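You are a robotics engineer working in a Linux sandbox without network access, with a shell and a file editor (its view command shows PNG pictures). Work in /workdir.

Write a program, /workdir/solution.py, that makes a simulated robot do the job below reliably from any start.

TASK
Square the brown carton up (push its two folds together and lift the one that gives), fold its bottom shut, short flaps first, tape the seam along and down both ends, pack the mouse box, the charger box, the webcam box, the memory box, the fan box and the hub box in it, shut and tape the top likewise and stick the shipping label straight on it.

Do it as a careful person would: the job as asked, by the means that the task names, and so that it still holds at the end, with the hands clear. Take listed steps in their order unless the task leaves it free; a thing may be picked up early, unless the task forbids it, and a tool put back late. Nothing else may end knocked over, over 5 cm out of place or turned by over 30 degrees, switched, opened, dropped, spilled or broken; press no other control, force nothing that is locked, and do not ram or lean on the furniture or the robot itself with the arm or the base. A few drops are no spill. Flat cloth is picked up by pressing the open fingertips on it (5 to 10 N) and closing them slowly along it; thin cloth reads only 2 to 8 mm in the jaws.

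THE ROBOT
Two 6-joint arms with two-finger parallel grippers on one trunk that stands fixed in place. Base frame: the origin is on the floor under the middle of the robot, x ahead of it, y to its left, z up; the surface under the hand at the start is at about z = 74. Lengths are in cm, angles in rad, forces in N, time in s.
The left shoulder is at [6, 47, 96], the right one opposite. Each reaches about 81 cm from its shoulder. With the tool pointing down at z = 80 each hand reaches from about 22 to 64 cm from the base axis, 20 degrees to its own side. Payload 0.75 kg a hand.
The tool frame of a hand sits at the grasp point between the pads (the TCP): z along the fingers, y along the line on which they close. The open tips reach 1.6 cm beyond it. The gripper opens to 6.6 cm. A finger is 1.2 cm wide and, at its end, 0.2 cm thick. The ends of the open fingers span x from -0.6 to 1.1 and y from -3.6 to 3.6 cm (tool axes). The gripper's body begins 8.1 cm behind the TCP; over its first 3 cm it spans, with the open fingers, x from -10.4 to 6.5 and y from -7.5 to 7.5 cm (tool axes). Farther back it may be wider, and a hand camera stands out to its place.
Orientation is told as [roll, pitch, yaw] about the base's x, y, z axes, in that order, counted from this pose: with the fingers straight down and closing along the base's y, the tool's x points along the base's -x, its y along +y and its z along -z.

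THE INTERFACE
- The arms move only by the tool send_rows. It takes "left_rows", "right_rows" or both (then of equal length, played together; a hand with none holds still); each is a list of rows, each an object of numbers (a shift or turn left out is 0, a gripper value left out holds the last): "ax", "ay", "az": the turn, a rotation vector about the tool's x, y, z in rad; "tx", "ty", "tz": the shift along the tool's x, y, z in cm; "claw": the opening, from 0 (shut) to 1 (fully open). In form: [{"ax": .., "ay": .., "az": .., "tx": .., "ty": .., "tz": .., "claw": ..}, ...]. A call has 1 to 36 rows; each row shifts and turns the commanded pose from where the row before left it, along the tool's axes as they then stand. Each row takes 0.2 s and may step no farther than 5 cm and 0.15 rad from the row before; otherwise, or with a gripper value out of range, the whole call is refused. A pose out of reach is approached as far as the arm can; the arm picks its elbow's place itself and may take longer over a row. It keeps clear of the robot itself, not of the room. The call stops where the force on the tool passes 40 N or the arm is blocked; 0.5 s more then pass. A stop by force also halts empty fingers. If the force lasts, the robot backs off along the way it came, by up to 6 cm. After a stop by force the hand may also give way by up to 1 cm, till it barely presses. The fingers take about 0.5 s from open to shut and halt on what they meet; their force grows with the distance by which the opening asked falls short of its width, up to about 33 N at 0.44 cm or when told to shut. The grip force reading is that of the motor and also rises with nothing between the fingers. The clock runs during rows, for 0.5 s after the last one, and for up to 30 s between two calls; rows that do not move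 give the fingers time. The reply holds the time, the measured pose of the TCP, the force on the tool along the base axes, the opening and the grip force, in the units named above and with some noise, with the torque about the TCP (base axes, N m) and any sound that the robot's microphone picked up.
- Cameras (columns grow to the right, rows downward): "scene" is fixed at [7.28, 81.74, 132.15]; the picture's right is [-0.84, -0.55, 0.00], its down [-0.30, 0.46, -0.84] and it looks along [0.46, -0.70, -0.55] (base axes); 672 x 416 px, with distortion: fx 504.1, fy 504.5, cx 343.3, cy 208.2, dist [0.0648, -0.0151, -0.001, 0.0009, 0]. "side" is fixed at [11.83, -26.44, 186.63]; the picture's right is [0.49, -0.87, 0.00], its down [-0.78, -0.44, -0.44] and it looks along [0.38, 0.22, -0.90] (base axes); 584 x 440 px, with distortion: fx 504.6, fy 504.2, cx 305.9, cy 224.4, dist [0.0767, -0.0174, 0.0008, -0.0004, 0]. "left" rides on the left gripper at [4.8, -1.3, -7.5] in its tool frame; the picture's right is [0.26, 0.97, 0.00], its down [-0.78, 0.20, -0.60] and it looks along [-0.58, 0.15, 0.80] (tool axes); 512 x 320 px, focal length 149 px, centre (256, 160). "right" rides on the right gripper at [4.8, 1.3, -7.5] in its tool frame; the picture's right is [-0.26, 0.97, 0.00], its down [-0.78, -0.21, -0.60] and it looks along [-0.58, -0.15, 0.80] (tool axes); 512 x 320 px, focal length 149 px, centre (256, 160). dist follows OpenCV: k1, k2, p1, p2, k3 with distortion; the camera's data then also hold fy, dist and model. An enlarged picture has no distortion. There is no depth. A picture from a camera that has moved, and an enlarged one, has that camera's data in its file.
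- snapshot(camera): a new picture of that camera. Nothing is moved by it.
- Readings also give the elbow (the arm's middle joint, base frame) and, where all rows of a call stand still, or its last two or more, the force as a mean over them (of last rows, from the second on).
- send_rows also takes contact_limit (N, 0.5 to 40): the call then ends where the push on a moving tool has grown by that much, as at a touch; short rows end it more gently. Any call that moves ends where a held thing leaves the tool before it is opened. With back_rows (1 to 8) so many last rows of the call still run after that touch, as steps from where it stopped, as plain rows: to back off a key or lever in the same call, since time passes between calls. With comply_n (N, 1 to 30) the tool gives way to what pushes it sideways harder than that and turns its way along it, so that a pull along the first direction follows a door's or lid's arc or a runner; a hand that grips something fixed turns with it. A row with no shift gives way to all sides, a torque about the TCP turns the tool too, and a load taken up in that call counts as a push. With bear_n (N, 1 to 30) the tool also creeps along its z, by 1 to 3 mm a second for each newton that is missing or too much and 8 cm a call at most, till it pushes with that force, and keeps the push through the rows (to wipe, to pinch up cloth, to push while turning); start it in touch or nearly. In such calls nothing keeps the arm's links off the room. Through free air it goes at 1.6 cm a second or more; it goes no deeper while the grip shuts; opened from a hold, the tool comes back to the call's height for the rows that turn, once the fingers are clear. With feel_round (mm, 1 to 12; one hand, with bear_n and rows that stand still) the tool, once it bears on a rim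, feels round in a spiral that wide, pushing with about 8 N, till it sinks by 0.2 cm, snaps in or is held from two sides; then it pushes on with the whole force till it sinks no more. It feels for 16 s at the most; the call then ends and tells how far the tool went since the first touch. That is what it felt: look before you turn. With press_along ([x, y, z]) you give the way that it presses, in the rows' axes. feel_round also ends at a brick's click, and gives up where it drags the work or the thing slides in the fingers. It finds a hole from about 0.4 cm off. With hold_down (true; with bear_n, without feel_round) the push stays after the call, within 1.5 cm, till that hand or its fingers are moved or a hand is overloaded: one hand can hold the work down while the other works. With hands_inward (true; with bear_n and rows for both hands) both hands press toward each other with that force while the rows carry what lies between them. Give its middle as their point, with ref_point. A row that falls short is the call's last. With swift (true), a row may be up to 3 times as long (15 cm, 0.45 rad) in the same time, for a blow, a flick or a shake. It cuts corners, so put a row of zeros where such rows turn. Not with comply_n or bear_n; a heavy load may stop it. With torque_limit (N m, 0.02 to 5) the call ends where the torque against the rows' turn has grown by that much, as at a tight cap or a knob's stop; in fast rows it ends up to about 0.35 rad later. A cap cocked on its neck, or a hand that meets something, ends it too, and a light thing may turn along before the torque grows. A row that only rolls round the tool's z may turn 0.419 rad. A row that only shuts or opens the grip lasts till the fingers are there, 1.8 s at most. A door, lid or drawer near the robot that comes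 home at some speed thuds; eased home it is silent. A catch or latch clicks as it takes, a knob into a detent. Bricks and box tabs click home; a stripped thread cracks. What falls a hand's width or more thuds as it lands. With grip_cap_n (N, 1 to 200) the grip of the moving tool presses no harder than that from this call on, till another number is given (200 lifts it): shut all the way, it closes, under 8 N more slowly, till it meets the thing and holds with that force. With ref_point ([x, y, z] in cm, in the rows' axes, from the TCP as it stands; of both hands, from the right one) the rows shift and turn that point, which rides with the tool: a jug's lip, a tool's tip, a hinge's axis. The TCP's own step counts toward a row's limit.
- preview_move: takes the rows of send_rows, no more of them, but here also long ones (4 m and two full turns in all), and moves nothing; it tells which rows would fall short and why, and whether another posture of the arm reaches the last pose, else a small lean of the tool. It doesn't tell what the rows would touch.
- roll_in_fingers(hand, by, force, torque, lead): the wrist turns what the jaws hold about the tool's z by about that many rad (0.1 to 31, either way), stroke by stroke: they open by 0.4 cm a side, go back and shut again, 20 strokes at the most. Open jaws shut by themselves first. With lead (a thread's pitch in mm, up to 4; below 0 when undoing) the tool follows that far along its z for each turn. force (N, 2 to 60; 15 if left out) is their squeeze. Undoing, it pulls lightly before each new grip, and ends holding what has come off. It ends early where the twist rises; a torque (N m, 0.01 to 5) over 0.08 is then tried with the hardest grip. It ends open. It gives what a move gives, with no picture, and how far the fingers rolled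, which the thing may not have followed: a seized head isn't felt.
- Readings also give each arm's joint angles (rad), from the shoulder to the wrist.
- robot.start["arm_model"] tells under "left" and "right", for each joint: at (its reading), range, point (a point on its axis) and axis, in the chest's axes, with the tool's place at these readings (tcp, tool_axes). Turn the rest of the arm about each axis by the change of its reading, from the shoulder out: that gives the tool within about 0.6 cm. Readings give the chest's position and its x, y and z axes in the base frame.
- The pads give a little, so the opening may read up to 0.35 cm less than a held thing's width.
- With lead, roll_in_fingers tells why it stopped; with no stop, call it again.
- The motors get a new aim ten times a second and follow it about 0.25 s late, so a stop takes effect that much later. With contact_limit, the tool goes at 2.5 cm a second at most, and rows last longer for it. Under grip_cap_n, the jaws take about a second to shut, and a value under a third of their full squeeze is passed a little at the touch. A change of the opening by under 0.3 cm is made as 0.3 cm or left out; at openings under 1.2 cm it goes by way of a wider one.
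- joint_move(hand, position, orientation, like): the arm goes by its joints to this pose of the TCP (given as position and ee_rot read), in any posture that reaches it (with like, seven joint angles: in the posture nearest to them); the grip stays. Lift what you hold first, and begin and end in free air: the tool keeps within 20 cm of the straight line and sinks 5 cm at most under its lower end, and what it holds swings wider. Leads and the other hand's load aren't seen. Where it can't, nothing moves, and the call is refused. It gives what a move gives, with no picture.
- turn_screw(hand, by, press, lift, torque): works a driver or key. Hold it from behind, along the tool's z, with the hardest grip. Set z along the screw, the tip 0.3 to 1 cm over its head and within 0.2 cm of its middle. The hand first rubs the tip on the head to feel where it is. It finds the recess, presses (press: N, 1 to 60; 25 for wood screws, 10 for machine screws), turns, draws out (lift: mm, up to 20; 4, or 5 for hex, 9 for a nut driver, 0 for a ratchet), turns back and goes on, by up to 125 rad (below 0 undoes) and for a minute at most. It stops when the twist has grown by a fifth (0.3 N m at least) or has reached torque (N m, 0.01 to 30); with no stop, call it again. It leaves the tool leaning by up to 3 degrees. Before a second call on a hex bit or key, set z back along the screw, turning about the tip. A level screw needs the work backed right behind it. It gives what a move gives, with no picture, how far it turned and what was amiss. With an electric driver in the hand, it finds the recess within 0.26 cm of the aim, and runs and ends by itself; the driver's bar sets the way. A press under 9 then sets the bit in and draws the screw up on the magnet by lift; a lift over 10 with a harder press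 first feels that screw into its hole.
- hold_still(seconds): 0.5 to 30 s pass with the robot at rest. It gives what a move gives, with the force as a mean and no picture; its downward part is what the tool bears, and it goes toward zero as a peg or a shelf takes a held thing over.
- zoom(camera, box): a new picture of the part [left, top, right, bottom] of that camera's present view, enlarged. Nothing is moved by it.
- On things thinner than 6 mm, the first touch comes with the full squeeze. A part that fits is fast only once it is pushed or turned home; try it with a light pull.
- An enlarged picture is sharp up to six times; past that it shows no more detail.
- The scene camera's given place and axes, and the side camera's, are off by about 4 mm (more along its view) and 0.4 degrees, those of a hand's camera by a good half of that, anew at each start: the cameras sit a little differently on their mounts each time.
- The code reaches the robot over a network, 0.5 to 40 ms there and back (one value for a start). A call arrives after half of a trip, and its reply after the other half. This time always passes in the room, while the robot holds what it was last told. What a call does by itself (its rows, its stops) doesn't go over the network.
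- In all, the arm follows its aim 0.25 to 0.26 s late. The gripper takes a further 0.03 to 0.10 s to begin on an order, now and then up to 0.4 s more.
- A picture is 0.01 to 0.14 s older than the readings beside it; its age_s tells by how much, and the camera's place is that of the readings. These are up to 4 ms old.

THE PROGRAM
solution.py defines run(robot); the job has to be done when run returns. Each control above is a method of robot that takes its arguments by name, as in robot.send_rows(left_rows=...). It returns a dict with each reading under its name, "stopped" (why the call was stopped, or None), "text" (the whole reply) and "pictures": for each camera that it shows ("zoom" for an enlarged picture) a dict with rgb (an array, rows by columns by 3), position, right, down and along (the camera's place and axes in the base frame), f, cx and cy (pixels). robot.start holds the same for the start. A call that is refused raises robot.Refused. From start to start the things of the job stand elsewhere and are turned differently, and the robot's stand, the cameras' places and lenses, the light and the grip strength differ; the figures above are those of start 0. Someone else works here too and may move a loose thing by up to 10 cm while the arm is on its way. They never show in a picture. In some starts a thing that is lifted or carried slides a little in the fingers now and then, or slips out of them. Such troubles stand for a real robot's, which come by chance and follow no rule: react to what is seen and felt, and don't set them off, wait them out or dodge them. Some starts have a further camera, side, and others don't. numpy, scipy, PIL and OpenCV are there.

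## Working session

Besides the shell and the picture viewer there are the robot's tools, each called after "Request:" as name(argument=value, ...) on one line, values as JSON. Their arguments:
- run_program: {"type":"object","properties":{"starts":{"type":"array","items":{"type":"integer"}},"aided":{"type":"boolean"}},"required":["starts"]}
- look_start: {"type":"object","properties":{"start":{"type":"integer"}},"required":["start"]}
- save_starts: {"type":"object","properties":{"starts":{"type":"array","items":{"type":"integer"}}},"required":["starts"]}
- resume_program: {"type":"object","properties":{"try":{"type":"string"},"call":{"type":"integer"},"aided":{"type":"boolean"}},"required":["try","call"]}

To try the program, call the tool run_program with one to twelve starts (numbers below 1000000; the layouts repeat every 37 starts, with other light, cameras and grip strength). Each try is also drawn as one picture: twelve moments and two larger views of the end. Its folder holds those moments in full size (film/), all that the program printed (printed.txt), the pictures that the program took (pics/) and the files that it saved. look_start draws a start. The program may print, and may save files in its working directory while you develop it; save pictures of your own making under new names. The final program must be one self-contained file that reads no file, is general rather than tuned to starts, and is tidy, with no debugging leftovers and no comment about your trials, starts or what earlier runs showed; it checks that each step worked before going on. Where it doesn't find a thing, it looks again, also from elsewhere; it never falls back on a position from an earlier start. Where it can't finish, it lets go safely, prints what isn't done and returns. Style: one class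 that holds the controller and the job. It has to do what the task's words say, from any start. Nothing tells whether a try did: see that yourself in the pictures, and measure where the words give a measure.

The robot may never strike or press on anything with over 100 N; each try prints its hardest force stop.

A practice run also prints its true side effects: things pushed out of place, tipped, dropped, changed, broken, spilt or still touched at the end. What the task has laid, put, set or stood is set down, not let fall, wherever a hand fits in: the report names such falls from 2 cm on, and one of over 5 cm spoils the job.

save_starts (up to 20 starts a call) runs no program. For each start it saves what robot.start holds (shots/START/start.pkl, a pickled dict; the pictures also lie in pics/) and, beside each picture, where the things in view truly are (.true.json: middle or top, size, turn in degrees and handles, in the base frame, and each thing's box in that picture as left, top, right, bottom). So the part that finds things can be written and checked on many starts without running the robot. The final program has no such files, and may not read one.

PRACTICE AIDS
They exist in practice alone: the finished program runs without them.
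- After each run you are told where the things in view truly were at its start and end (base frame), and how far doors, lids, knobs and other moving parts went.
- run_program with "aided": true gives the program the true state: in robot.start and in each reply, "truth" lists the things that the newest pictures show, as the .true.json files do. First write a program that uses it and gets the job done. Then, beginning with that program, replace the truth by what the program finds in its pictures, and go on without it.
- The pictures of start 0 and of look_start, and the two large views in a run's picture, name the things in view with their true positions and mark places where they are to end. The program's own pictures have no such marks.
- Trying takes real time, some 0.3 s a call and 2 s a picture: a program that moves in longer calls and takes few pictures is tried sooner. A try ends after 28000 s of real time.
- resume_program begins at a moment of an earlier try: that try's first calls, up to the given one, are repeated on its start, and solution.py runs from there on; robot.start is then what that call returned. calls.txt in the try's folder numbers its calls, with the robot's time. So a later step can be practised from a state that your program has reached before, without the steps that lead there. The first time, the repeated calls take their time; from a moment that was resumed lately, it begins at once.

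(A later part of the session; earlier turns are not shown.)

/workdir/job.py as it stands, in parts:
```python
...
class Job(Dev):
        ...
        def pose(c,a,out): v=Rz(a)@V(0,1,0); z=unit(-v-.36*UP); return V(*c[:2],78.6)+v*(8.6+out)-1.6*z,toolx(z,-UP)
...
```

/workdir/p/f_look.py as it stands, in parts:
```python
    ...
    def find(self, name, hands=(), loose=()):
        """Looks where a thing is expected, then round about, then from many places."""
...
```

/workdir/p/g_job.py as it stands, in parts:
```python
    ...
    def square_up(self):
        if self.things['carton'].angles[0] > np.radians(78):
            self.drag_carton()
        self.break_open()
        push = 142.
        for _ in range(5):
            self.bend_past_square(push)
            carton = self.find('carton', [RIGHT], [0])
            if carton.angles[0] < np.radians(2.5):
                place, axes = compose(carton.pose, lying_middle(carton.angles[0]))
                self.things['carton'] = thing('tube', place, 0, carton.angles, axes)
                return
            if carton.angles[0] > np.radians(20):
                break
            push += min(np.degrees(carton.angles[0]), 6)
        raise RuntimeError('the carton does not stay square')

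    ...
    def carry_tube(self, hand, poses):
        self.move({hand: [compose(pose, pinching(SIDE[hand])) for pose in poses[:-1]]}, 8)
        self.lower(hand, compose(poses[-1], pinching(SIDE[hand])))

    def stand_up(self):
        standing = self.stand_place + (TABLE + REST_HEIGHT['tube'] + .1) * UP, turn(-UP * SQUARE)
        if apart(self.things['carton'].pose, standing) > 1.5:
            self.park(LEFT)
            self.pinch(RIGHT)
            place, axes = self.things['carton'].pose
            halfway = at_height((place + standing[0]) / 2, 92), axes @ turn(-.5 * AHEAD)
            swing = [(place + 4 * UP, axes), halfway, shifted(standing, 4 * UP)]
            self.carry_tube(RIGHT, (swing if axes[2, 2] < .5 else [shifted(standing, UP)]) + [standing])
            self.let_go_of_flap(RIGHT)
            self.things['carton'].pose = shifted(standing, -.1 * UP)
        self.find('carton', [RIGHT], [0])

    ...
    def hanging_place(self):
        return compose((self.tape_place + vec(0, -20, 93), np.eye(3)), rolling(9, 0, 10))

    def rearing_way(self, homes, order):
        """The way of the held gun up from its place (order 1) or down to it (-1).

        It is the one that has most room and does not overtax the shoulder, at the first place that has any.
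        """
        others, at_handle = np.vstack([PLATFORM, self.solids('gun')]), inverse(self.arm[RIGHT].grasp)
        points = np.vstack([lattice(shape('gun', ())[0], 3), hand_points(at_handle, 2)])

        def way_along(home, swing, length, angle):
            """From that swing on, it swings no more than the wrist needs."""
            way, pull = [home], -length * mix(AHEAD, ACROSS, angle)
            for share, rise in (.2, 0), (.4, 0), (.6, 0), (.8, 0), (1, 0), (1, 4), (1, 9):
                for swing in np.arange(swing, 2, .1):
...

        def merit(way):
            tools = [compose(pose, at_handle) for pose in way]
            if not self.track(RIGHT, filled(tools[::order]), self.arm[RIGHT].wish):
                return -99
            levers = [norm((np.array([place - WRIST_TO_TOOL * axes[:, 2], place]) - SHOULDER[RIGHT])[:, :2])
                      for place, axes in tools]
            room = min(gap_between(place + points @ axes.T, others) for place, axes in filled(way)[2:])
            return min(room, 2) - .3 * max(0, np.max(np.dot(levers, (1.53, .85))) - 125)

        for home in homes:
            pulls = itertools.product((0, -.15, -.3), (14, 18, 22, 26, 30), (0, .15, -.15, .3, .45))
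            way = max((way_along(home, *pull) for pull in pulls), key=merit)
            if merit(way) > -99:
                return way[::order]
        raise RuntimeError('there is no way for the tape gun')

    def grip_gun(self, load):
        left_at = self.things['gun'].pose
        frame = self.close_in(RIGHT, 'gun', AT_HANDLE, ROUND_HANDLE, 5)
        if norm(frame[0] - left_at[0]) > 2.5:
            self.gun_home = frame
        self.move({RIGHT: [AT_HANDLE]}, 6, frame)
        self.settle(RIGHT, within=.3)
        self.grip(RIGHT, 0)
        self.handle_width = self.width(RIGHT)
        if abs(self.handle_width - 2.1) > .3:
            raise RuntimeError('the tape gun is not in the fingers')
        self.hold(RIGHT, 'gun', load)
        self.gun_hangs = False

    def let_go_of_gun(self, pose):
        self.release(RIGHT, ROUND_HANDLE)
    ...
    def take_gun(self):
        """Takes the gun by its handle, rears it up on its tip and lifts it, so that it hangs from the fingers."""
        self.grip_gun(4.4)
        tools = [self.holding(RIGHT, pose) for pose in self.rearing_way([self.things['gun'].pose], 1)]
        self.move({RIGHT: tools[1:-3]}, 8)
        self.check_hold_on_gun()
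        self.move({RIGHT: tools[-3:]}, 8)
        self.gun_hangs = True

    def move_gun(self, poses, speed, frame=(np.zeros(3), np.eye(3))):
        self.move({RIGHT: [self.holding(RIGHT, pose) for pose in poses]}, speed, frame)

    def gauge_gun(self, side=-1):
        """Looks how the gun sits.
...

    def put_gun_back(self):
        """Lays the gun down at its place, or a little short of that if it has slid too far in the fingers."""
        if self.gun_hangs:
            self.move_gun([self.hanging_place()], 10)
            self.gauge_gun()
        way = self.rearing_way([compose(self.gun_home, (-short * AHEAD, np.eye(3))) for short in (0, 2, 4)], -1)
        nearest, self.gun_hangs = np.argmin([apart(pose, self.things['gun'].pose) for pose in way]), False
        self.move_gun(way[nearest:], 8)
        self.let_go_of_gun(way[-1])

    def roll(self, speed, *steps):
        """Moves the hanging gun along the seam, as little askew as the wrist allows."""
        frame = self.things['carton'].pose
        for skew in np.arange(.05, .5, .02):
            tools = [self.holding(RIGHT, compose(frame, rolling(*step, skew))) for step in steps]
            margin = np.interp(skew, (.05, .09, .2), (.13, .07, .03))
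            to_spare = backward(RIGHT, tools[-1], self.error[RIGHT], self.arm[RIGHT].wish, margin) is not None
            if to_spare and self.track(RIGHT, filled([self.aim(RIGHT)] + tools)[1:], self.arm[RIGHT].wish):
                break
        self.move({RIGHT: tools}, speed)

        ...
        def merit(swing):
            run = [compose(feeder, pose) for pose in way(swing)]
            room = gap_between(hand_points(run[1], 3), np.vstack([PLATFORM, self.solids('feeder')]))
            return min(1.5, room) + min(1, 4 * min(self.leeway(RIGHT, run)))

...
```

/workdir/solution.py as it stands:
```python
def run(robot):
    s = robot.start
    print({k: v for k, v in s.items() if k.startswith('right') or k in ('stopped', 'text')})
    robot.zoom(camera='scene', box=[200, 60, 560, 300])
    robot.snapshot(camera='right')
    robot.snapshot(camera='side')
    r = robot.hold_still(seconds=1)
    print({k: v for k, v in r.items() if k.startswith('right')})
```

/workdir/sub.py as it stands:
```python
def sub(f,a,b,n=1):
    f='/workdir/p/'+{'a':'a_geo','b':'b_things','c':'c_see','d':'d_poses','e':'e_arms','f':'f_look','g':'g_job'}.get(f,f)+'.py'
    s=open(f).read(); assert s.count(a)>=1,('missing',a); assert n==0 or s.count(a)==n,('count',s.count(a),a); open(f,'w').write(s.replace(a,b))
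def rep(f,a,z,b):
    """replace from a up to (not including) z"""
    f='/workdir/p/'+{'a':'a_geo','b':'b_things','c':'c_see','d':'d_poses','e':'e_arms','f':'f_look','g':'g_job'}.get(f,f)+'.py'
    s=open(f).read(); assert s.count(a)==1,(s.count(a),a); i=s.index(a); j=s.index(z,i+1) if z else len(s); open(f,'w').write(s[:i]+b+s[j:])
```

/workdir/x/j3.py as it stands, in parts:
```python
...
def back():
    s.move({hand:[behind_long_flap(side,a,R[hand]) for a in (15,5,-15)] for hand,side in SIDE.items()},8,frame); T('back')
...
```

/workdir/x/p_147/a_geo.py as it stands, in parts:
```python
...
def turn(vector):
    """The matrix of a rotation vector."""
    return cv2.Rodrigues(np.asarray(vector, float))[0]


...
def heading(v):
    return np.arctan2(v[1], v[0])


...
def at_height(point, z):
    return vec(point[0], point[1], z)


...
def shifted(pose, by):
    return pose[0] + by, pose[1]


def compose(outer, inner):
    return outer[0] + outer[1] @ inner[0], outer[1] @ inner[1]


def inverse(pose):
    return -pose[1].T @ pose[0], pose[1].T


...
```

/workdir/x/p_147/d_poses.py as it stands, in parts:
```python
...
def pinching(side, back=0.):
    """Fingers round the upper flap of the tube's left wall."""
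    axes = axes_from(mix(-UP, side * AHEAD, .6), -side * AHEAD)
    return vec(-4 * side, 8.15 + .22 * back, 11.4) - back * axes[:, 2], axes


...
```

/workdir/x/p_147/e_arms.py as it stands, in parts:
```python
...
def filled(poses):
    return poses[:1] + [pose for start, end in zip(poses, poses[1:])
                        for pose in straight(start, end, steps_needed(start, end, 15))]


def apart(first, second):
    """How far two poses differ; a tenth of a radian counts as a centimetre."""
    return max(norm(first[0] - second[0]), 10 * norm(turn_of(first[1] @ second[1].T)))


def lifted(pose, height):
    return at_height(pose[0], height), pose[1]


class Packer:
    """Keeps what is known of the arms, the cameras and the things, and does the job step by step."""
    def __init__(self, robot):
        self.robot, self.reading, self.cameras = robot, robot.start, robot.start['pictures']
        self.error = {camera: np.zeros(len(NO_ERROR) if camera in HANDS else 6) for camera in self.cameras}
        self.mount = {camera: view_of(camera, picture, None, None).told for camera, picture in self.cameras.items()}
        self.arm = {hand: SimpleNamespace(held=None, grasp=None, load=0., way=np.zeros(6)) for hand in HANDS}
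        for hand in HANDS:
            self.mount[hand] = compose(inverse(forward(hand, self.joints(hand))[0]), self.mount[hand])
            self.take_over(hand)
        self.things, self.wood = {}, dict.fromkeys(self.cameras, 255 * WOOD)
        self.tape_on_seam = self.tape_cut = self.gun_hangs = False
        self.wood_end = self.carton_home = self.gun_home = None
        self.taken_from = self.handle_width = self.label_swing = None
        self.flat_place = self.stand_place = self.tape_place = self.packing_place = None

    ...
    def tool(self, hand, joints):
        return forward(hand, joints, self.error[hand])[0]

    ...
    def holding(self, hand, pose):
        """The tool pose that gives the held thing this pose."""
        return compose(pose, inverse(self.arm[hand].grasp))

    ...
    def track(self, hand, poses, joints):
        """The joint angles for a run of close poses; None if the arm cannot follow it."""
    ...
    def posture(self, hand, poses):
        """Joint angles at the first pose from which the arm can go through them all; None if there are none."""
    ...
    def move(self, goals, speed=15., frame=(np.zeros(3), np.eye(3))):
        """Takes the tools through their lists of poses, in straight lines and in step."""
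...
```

View /workdir/v/m530.png

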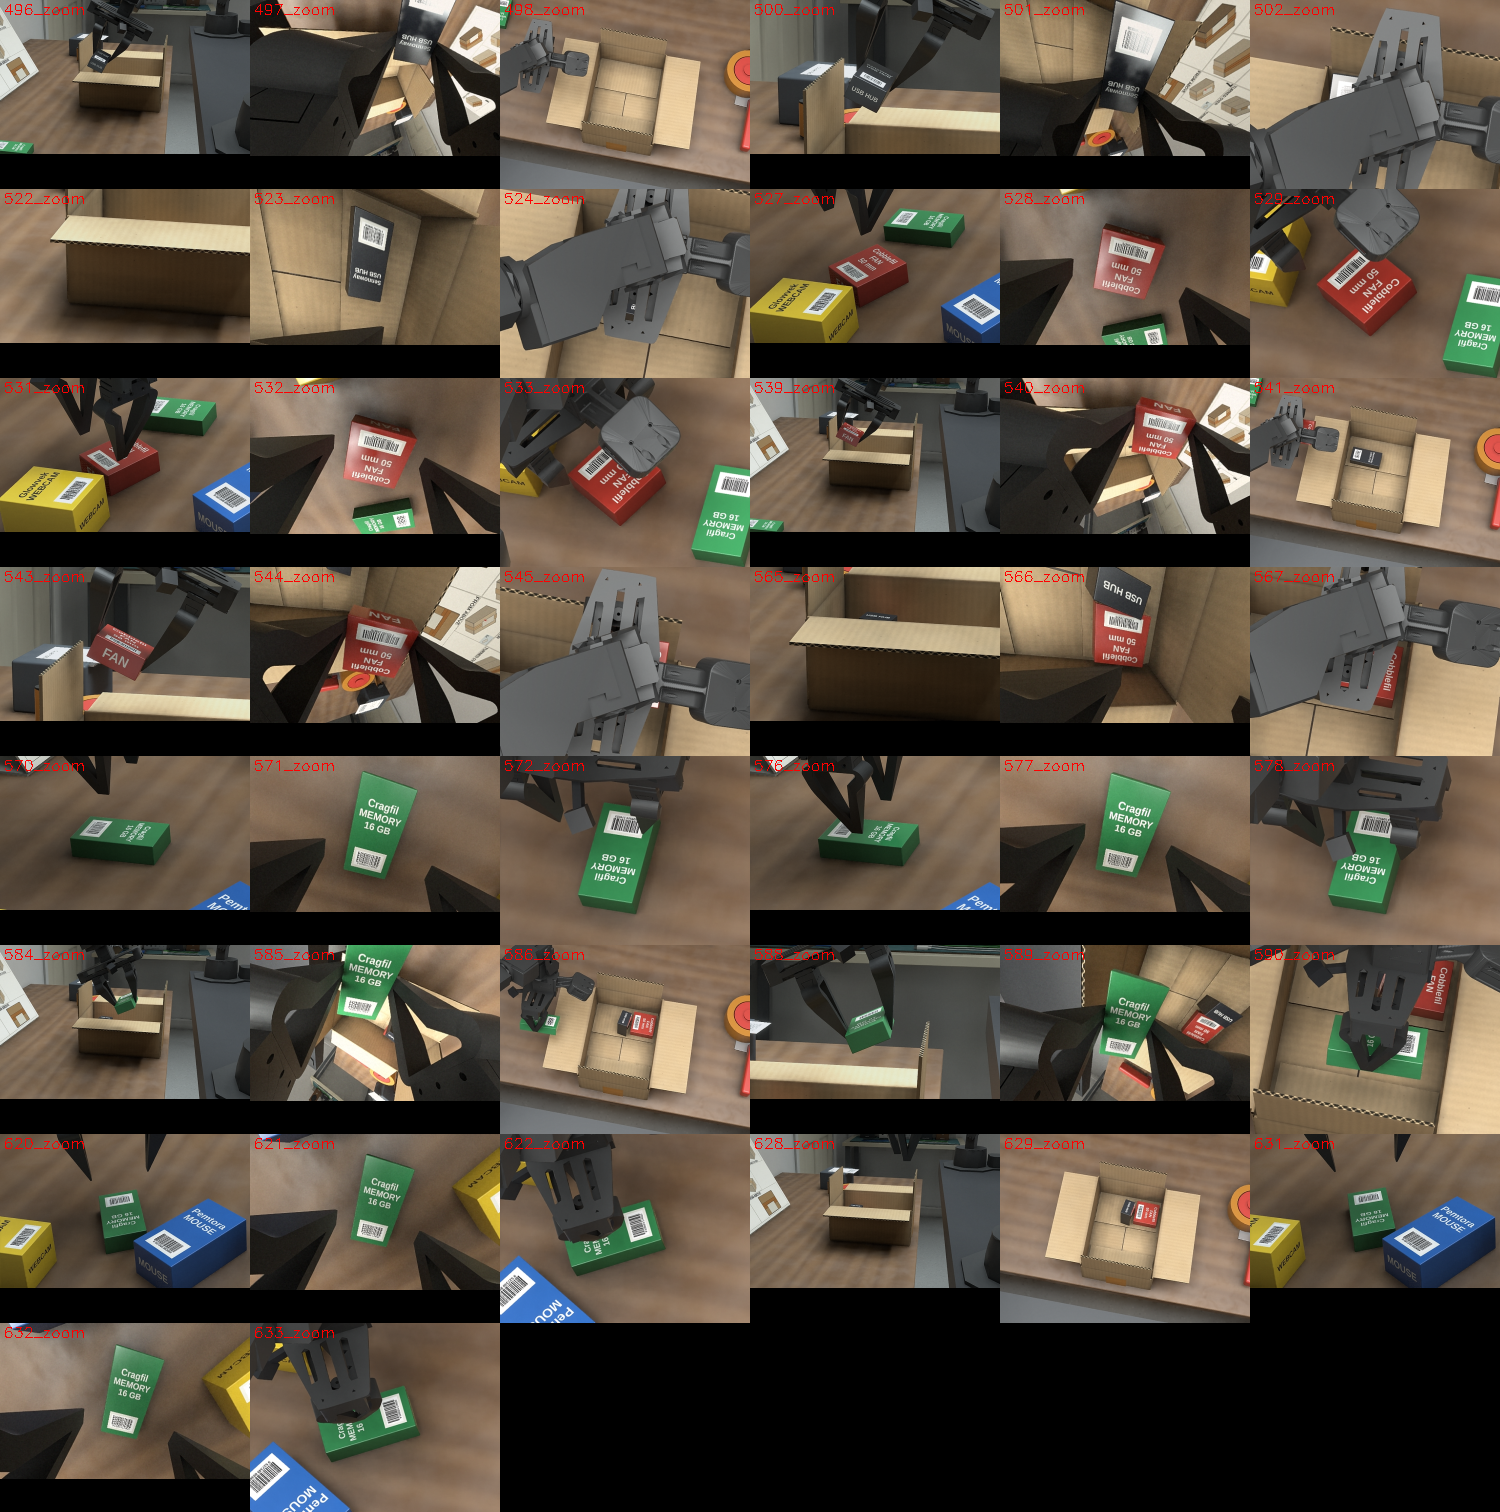

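```bash
cd /workdir && PYTHONPATH=. python3 - <<'E'
from sub import *
sub('g','''at_height((place + standing[0]) / 2, 92), axes @ turn(-.5 * AHEAD)
            swing = [(place + 4 * UP, axes), halfway, shifted(standing, 4 * UP)]
            self.carry_tube(RIGHT, (swing if axes[2, 2] < .5 else [shifted(standing, UP)]) + [standing])
''','''at_height((place + standing[0]) / 2, 95), axes @ turn(-.5 * AHEAD)
            swing = [(place + 4 * UP, axes), halfway, shifted(standing, 6.5 * UP)] if axes[2, 2] < .5 else []
            self.carry_tube(RIGHT, swing + [shifted(standing, 1.5 * UP), standing])
''')
sub('g','''        self.find('carton', [RIGHT], [0])

    def fold_short_flap''','''        if self.find('carton', [RIGHT], [0]).pose[1][2, 2] < .5:
            raise RuntimeError('the carton does not stand')

    def fold_short_flap''')
sub('g','''        def merit(way):
            tools = [compose(pose, at_handle) for pose in way]
            if not self.track(RIGHT, filled(tools[::order]), self.arm[RIGHT].wish):
''','''        def merit(way):
            tools = [compose(pose, at_handle) for pose in way]
            if not self.track(RIGHT, filled(onward_from(self.aim(RIGHT), tools[::order])), self.arm[RIGHT].wish):
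''')
sub('g','''                return way[::order]
        raise RuntimeError('there is no way for the tape gun')
''','''                return [self.holding(RIGHT, pose) for pose in way[::order]]
        return []
''')
sub('g','''        It is the one that has most room and does not overtax the shoulder, at the first place that has any.
''','''        It is the one that has most room and does not overtax the shoulder, at the first place that has any,
        given as poses of the tool.
''')
sub('g','''        tools = [self.holding(RIGHT, pose) for pose in self.rearing_way([self.things['gun'].pose], 1)]
        self.move({RIGHT: tools[1:-3]}, 8)
''','''        tools = self.rearing_way([self.things['gun'].pose], 1)
        self.way_back = tools[::-1] or [self.aim(RIGHT)]
        if not tools:
            raise RuntimeError('there is no way for the tape gun')
        self.move({RIGHT: tools[1:-3]}, 8)
''')
sub('g','''        self.gun_hangs = False

    def let_go_of_gun''','''        self.gun_hangs, self.way_back = False, [self.aim(RIGHT)]

    def let_go_of_gun''')
sub('g','''        self.way_back = tools[::-1] or [self.aim(RIGHT)]
        if not tools:
            raise RuntimeError('there is no way for the tape gun')
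''','''        if not tools:
            raise RuntimeError('there is no way for the tape gun')
        self.way_back = tools[::-1]
''')
rep('g','    def put_gun_back(self):','    def roll(self','''    def put_gun_back(self):
        """Lays the gun down at its place, or a little short of that if it has slid too far in the fingers.

        If the arm can do neither, the hand goes back the way it came.
        """
        if self.gun_hangs:
            self.move_gun([self.hanging_place()], 10)
            self.gauge_gun()
        slid = np.clip(inverse(self.arm[RIGHT].grasp)[0][2] - AT_HANDLE[0][2], 0, 2.5)
        homes = [compose(self.gun_home, (-short * AHEAD, np.eye(3))) for short in (0, 2, 4)]
        way = self.rearing_way(homes, -1) or [shifted(pose, -slid * pose[1][2, 2] * UP) for pose in self.way_back]
        self.gun_hangs = False
        self.move({RIGHT: onward_from(self.aim(RIGHT), way)}, 8)
        place, axes = compose(way[-1], self.arm[RIGHT].grasp)
        self.let_go_of_gun((at_height(place, self.gun_home[0][2]), turn(UP * heading(axes[:, 0]))))

''')
sub('e','''def lifted(pose, height):''','''def onward_from(pose, way):
    """The rest of a way, from its pose that is nearest to this one."""
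    return way[np.argmin([apart(pose, other) for other in way]):]


def lifted(pose, height):''')
sub('e','self.taken_from = self.handle_width = self.label_swing = None','self.taken_from = self.handle_width = self.way_back = self.label_swing = None')
E
./build final; grep -n "AT_HANDLE =" -A1 solution.py; ls runs/14[0-3]*/s1[67].pkl runs/13[0-9]*/s16.pkl 2>/dev/null | tail -3
cat > x/chk.py <<'E'
import sys,glob,pickle,time; sys.path.insert(0,'/workdir')
from solution import *
def load(f):
    p=Packer.__new__(Packer); vars(p).update(pickle.load(open(f,'rb'))[0]); return p
worst=[]
for f in sorted(glob.glob('runs/14[239]_*/s3.pkl')+glob.glob('runs/150_*/s3.pkl')):
    p=load(f); place,axes=p.things['carton'].pose
    for dy in (0,5):
        standing=p.stand_place+dy*ACROSS+(TABLE+13.2)*UP,turn(-UP*SQUARE)
        halfway=at_height((place+standing[0])/2,95),axes@turn(-.5*AHEAD)
        W=[(place,axes),(place+4*UP,axes),halfway,shifted(standing,6.5*UP),shifted(standing,1.5*UP),standing]
        T=[compose(w,pinching(-1)) for w in W]
        j=p.posture(RIGHT,[compose(W[0],pinching(-1,5.5)),T[0]])
        path=p.track(RIGHT,filled(T),j)
        worst.append(None if path is None else (round(float(np.min([path-LOWEST,HIGHEST-path])),2),round(float(np.array(path)[:,2].min()),2),round(float(np.abs(np.array(path)[:,4]).min()),2)))
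print(worst)
for f in sorted(glob.glob('runs/14[23]_*/s5.pkl'))[:3]:
    p=load(f); print('home',p.gun_home[1].round(2).tolist()); g=p.things['gun'].pose
    a=p.arm[RIGHT]; a.wish=p.posture(RIGHT,[compose(g,AT_HANDLE)]); a.held='gun'; a.grasp=inverse(AT_HANDLE)
    up=p.rearing_way([g],1); path=p.track(RIGHT,filled(up[:-3]),a.wish); a.wish=path[-1]
    for s,ang in ((0,0),(1.5,0),(2.4,.3),(2.4,-.3)):
        a.grasp=compose((s*UP,turn(ACROSS*ang)),inverse(AT_HANDLE)); p.things['gun'].pose=compose(p.aim(RIGHT),a.grasp)
        t=time.time(); w=p.rearing_way([p.gun_home],-1)
        slid=np.clip(inverse(a.grasp)[0][2]-AT_HANDLE[0][2],0,2.5); back=[shifted(q,-slid*q[1][2,2]*UP) for q in up[::-1]]
        ok=lambda w: bool(w) and (len(onward_from(p.aim(RIGHT),w)), p.track(RIGHT,filled([p.aim(RIGHT)]+onward_from(p.aim(RIGHT),w))[1:],a.wish) is not None)
        print(s,ang,len(up),'way',ok(w),'back',ok(back),round(slid,2),(back[-1][0]-up[0][0]).round(1),'%.1fs'%(time.time()-t))
E
timeout 100 python3 x/chk.py
```

```text
810:AT_HANDLE = vec(-4.8, -1.7, 0), DOWNWARD
811-ROUND_HANDLE = 3.8
runs/143_start476/s17.pkl
runs/143_start477/s16.pkl
runs/143_start477/s17.pkl
[(0.3, 0.85, 0.65), None, (0.31, 0.81, 0.66), None, (0.23, 0.78, 0.7), None, (0.21, 0.8, 0.68), None, (0.3, 0.86, 0.65), None, (0.27, 0.81, 0.68), None, (0.25, 0.88, 0.69), None, (0.27, 0.86, 0.63), None, (0.16, 0.7, 0.7), None, (0.22, 0.79, 0.71), None, (0.27, 0.85, 0.67), None, (0.24, 0.81, 0.73), None, (0.28, 0.85, 0.66), None, (0.21, 0.81, 0.75), None, (0.25, 0.84, 0.66), None, (0.31, 0.86, 0.65), None, (0.28, 0.83, 0.67), None, (0.27, 0.84, 0.65), None, (0.3, 0.8, 0.62), None, (0.29, 0.88, 0.61), None, (0.24, 0.79, 0.66), None, (0.3, 0.8, 0.69), None, (0.29, 0.84, 0.64), None, (0.32, 0.85, 0.62), None, (0.27,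 0.83, 0.69), None, (0.27, 0.85, 0.65), None, (0.25, 0.8, 0.72), None, (0.26, 0.88, 0.64), None, (0.25, 0.79, 0.65), None, (0.32, 0.87, 0.63), None, (0.29, 0.83, 0.68), None, (0.28, 0.84, 0.64), None, (0.26, 0.79, 0.64), None]
home [[0.99, 0.11, 0.0], [-0.11, 0.99, 0.0], [0.0, 0.0, 1.0]]
0 0 9 way (6, True) back (6, True) 0.0 [0. 0. 0.] 2.4s
1.5 0 9 way (6, True) back (6, True) 1.5 [0.  0.  1.5] 2.3s
2.4 0.3 9 way (6, True) back (6, True) 2.29 [0.  0.  2.3] 2.0s
2.4 -0.3 9 way (5, True) back (6, True) 2.29 [0.  0.  2.3] 2.3s
home [[1.0, -0.05, 0.0], [0.05, 1.0, 0.0], [0.0, 0.0, 1.0]]
0 0 9 way (6, True) back (6, True) 0.0 [0. 0. 0.] 2.5s
1.5 0 9 way (6, True) back (6, True) 1.5 [0.  0.  1.5] 2.5s
2.4 0.3 9 way (6, True) back (6, True) 2.29 [0.  0.  2.3] 2.3s
2.4 -0.3 9 way (5, True) back (6, True) 2.29 [0.  0.  2.3] 2.4s
home [[0.99, 0.12, 0.0], [-0.12, 0.99, 0.0], [0.0, 0.0, 1.0]]
0 0 9 way (6, True) back (6, True) 0.0 [0. 0. 0.] 2.4s
1.5 0 9 way (6, True) back (6, True) 1.5 [0.  0.  1.5] 2.1s
2.4 0.3 9 way (6, True) back (6, True) 2.29 [0.  0.  2.3] 2.3s
2.4 -0.3 9 way (5, True) back (6, True) 2.29 [0.  0.  2.3] 2.3s
```

```bash
cd /workdir && cp solution.py x/final_153.py && python3 -m py_compile solution.py && wc -l solution.py && cat x/chk.py | head -60
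```

```text
2397 solution.py
import sys,glob,pickle,time; sys.path.insert(0,'/workdir')
from solution import *
def load(f):
    p=Packer.__new__(Packer); vars(p).update(pickle.load(open(f,'rb'))[0]); return p
worst=[]
for f in sorted(glob.glob('runs/14[239]_*/s3.pkl')+glob.glob('runs/150_*/s3.pkl')):
    p=load(f); place,axes=p.things['carton'].pose
    for dy in (0,5):
        standing=p.stand_place+dy*ACROSS+(TABLE+13.2)*UP,turn(-UP*SQUARE)
        halfway=at_height((place+standing[0])/2,95),axes@turn(-.5*AHEAD)
        W=[(place,axes),(place+4*UP,axes),halfway,shifted(standing,6.5*UP),shifted(standing,1.5*UP),standing]
        T=[compose(w,pinching(-1)) for w in W]
        j=p.posture(RIGHT,[compose(W[0],pinching(-1,5.5)),T[0]])
        path=p.track(RIGHT,filled(T),j)
        worst.append(None if path is None else (round(float(np.min([path-LOWEST,HIGHEST-path])),2),round(float(np.array(path)[:,2].min()),2),round(float(np.abs(np.array(path)[:,4]).min()),2)))
print(worst)
for f in sorted(glob.glob('runs/14[23]_*/s5.pkl'))[:3]:
    p=load(f); print('home',p.gun_home[1].round(2).tolist()); g=p.things['gun'].pose
    a=p.arm[RIGHT]; a.wish=p.posture(RIGHT,[compose(g,AT_HANDLE)]); a.held='gun'; a.grasp=inverse(AT_HANDLE)
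    up=p.rearing_way([g],1); path=p.track(RIGHT,filled(up[:-3]),a.wish); a.wish=path[-1]
    for s,ang in ((0,0),(1.5,0),(2.4,.3),(2.4,-.3)):
        a.grasp=compose((s*UP,turn(ACROSS*ang)),inverse(AT_HANDLE)); p.things['gun'].pose=compose(p.aim(RIGHT),a.grasp)
        t=time.time(); w=p.rearing_way([p.gun_home],-1)
        slid=np.clip(inverse(a.grasp)[0][2]-AT_HANDLE[0][2],0,2.5); back=[shifted(q,-slid*q[1][2,2]*UP) for q in up[::-1]]
        ok=lambda w: bool(w) and (len(onward_from(p.aim(RIGHT),w)), p.track(RIGHT,filled([p.aim(RIGHT)]+onward_from(p.aim(RIGHT),w))[1:],a.wish) is not None)
        print(s,ang,len(up),'way',ok(w),'back',ok(back),round(slid,2),(back[-1][0]-up[0][0]).round(1),'%.1fs'%(time.time()-t))
```

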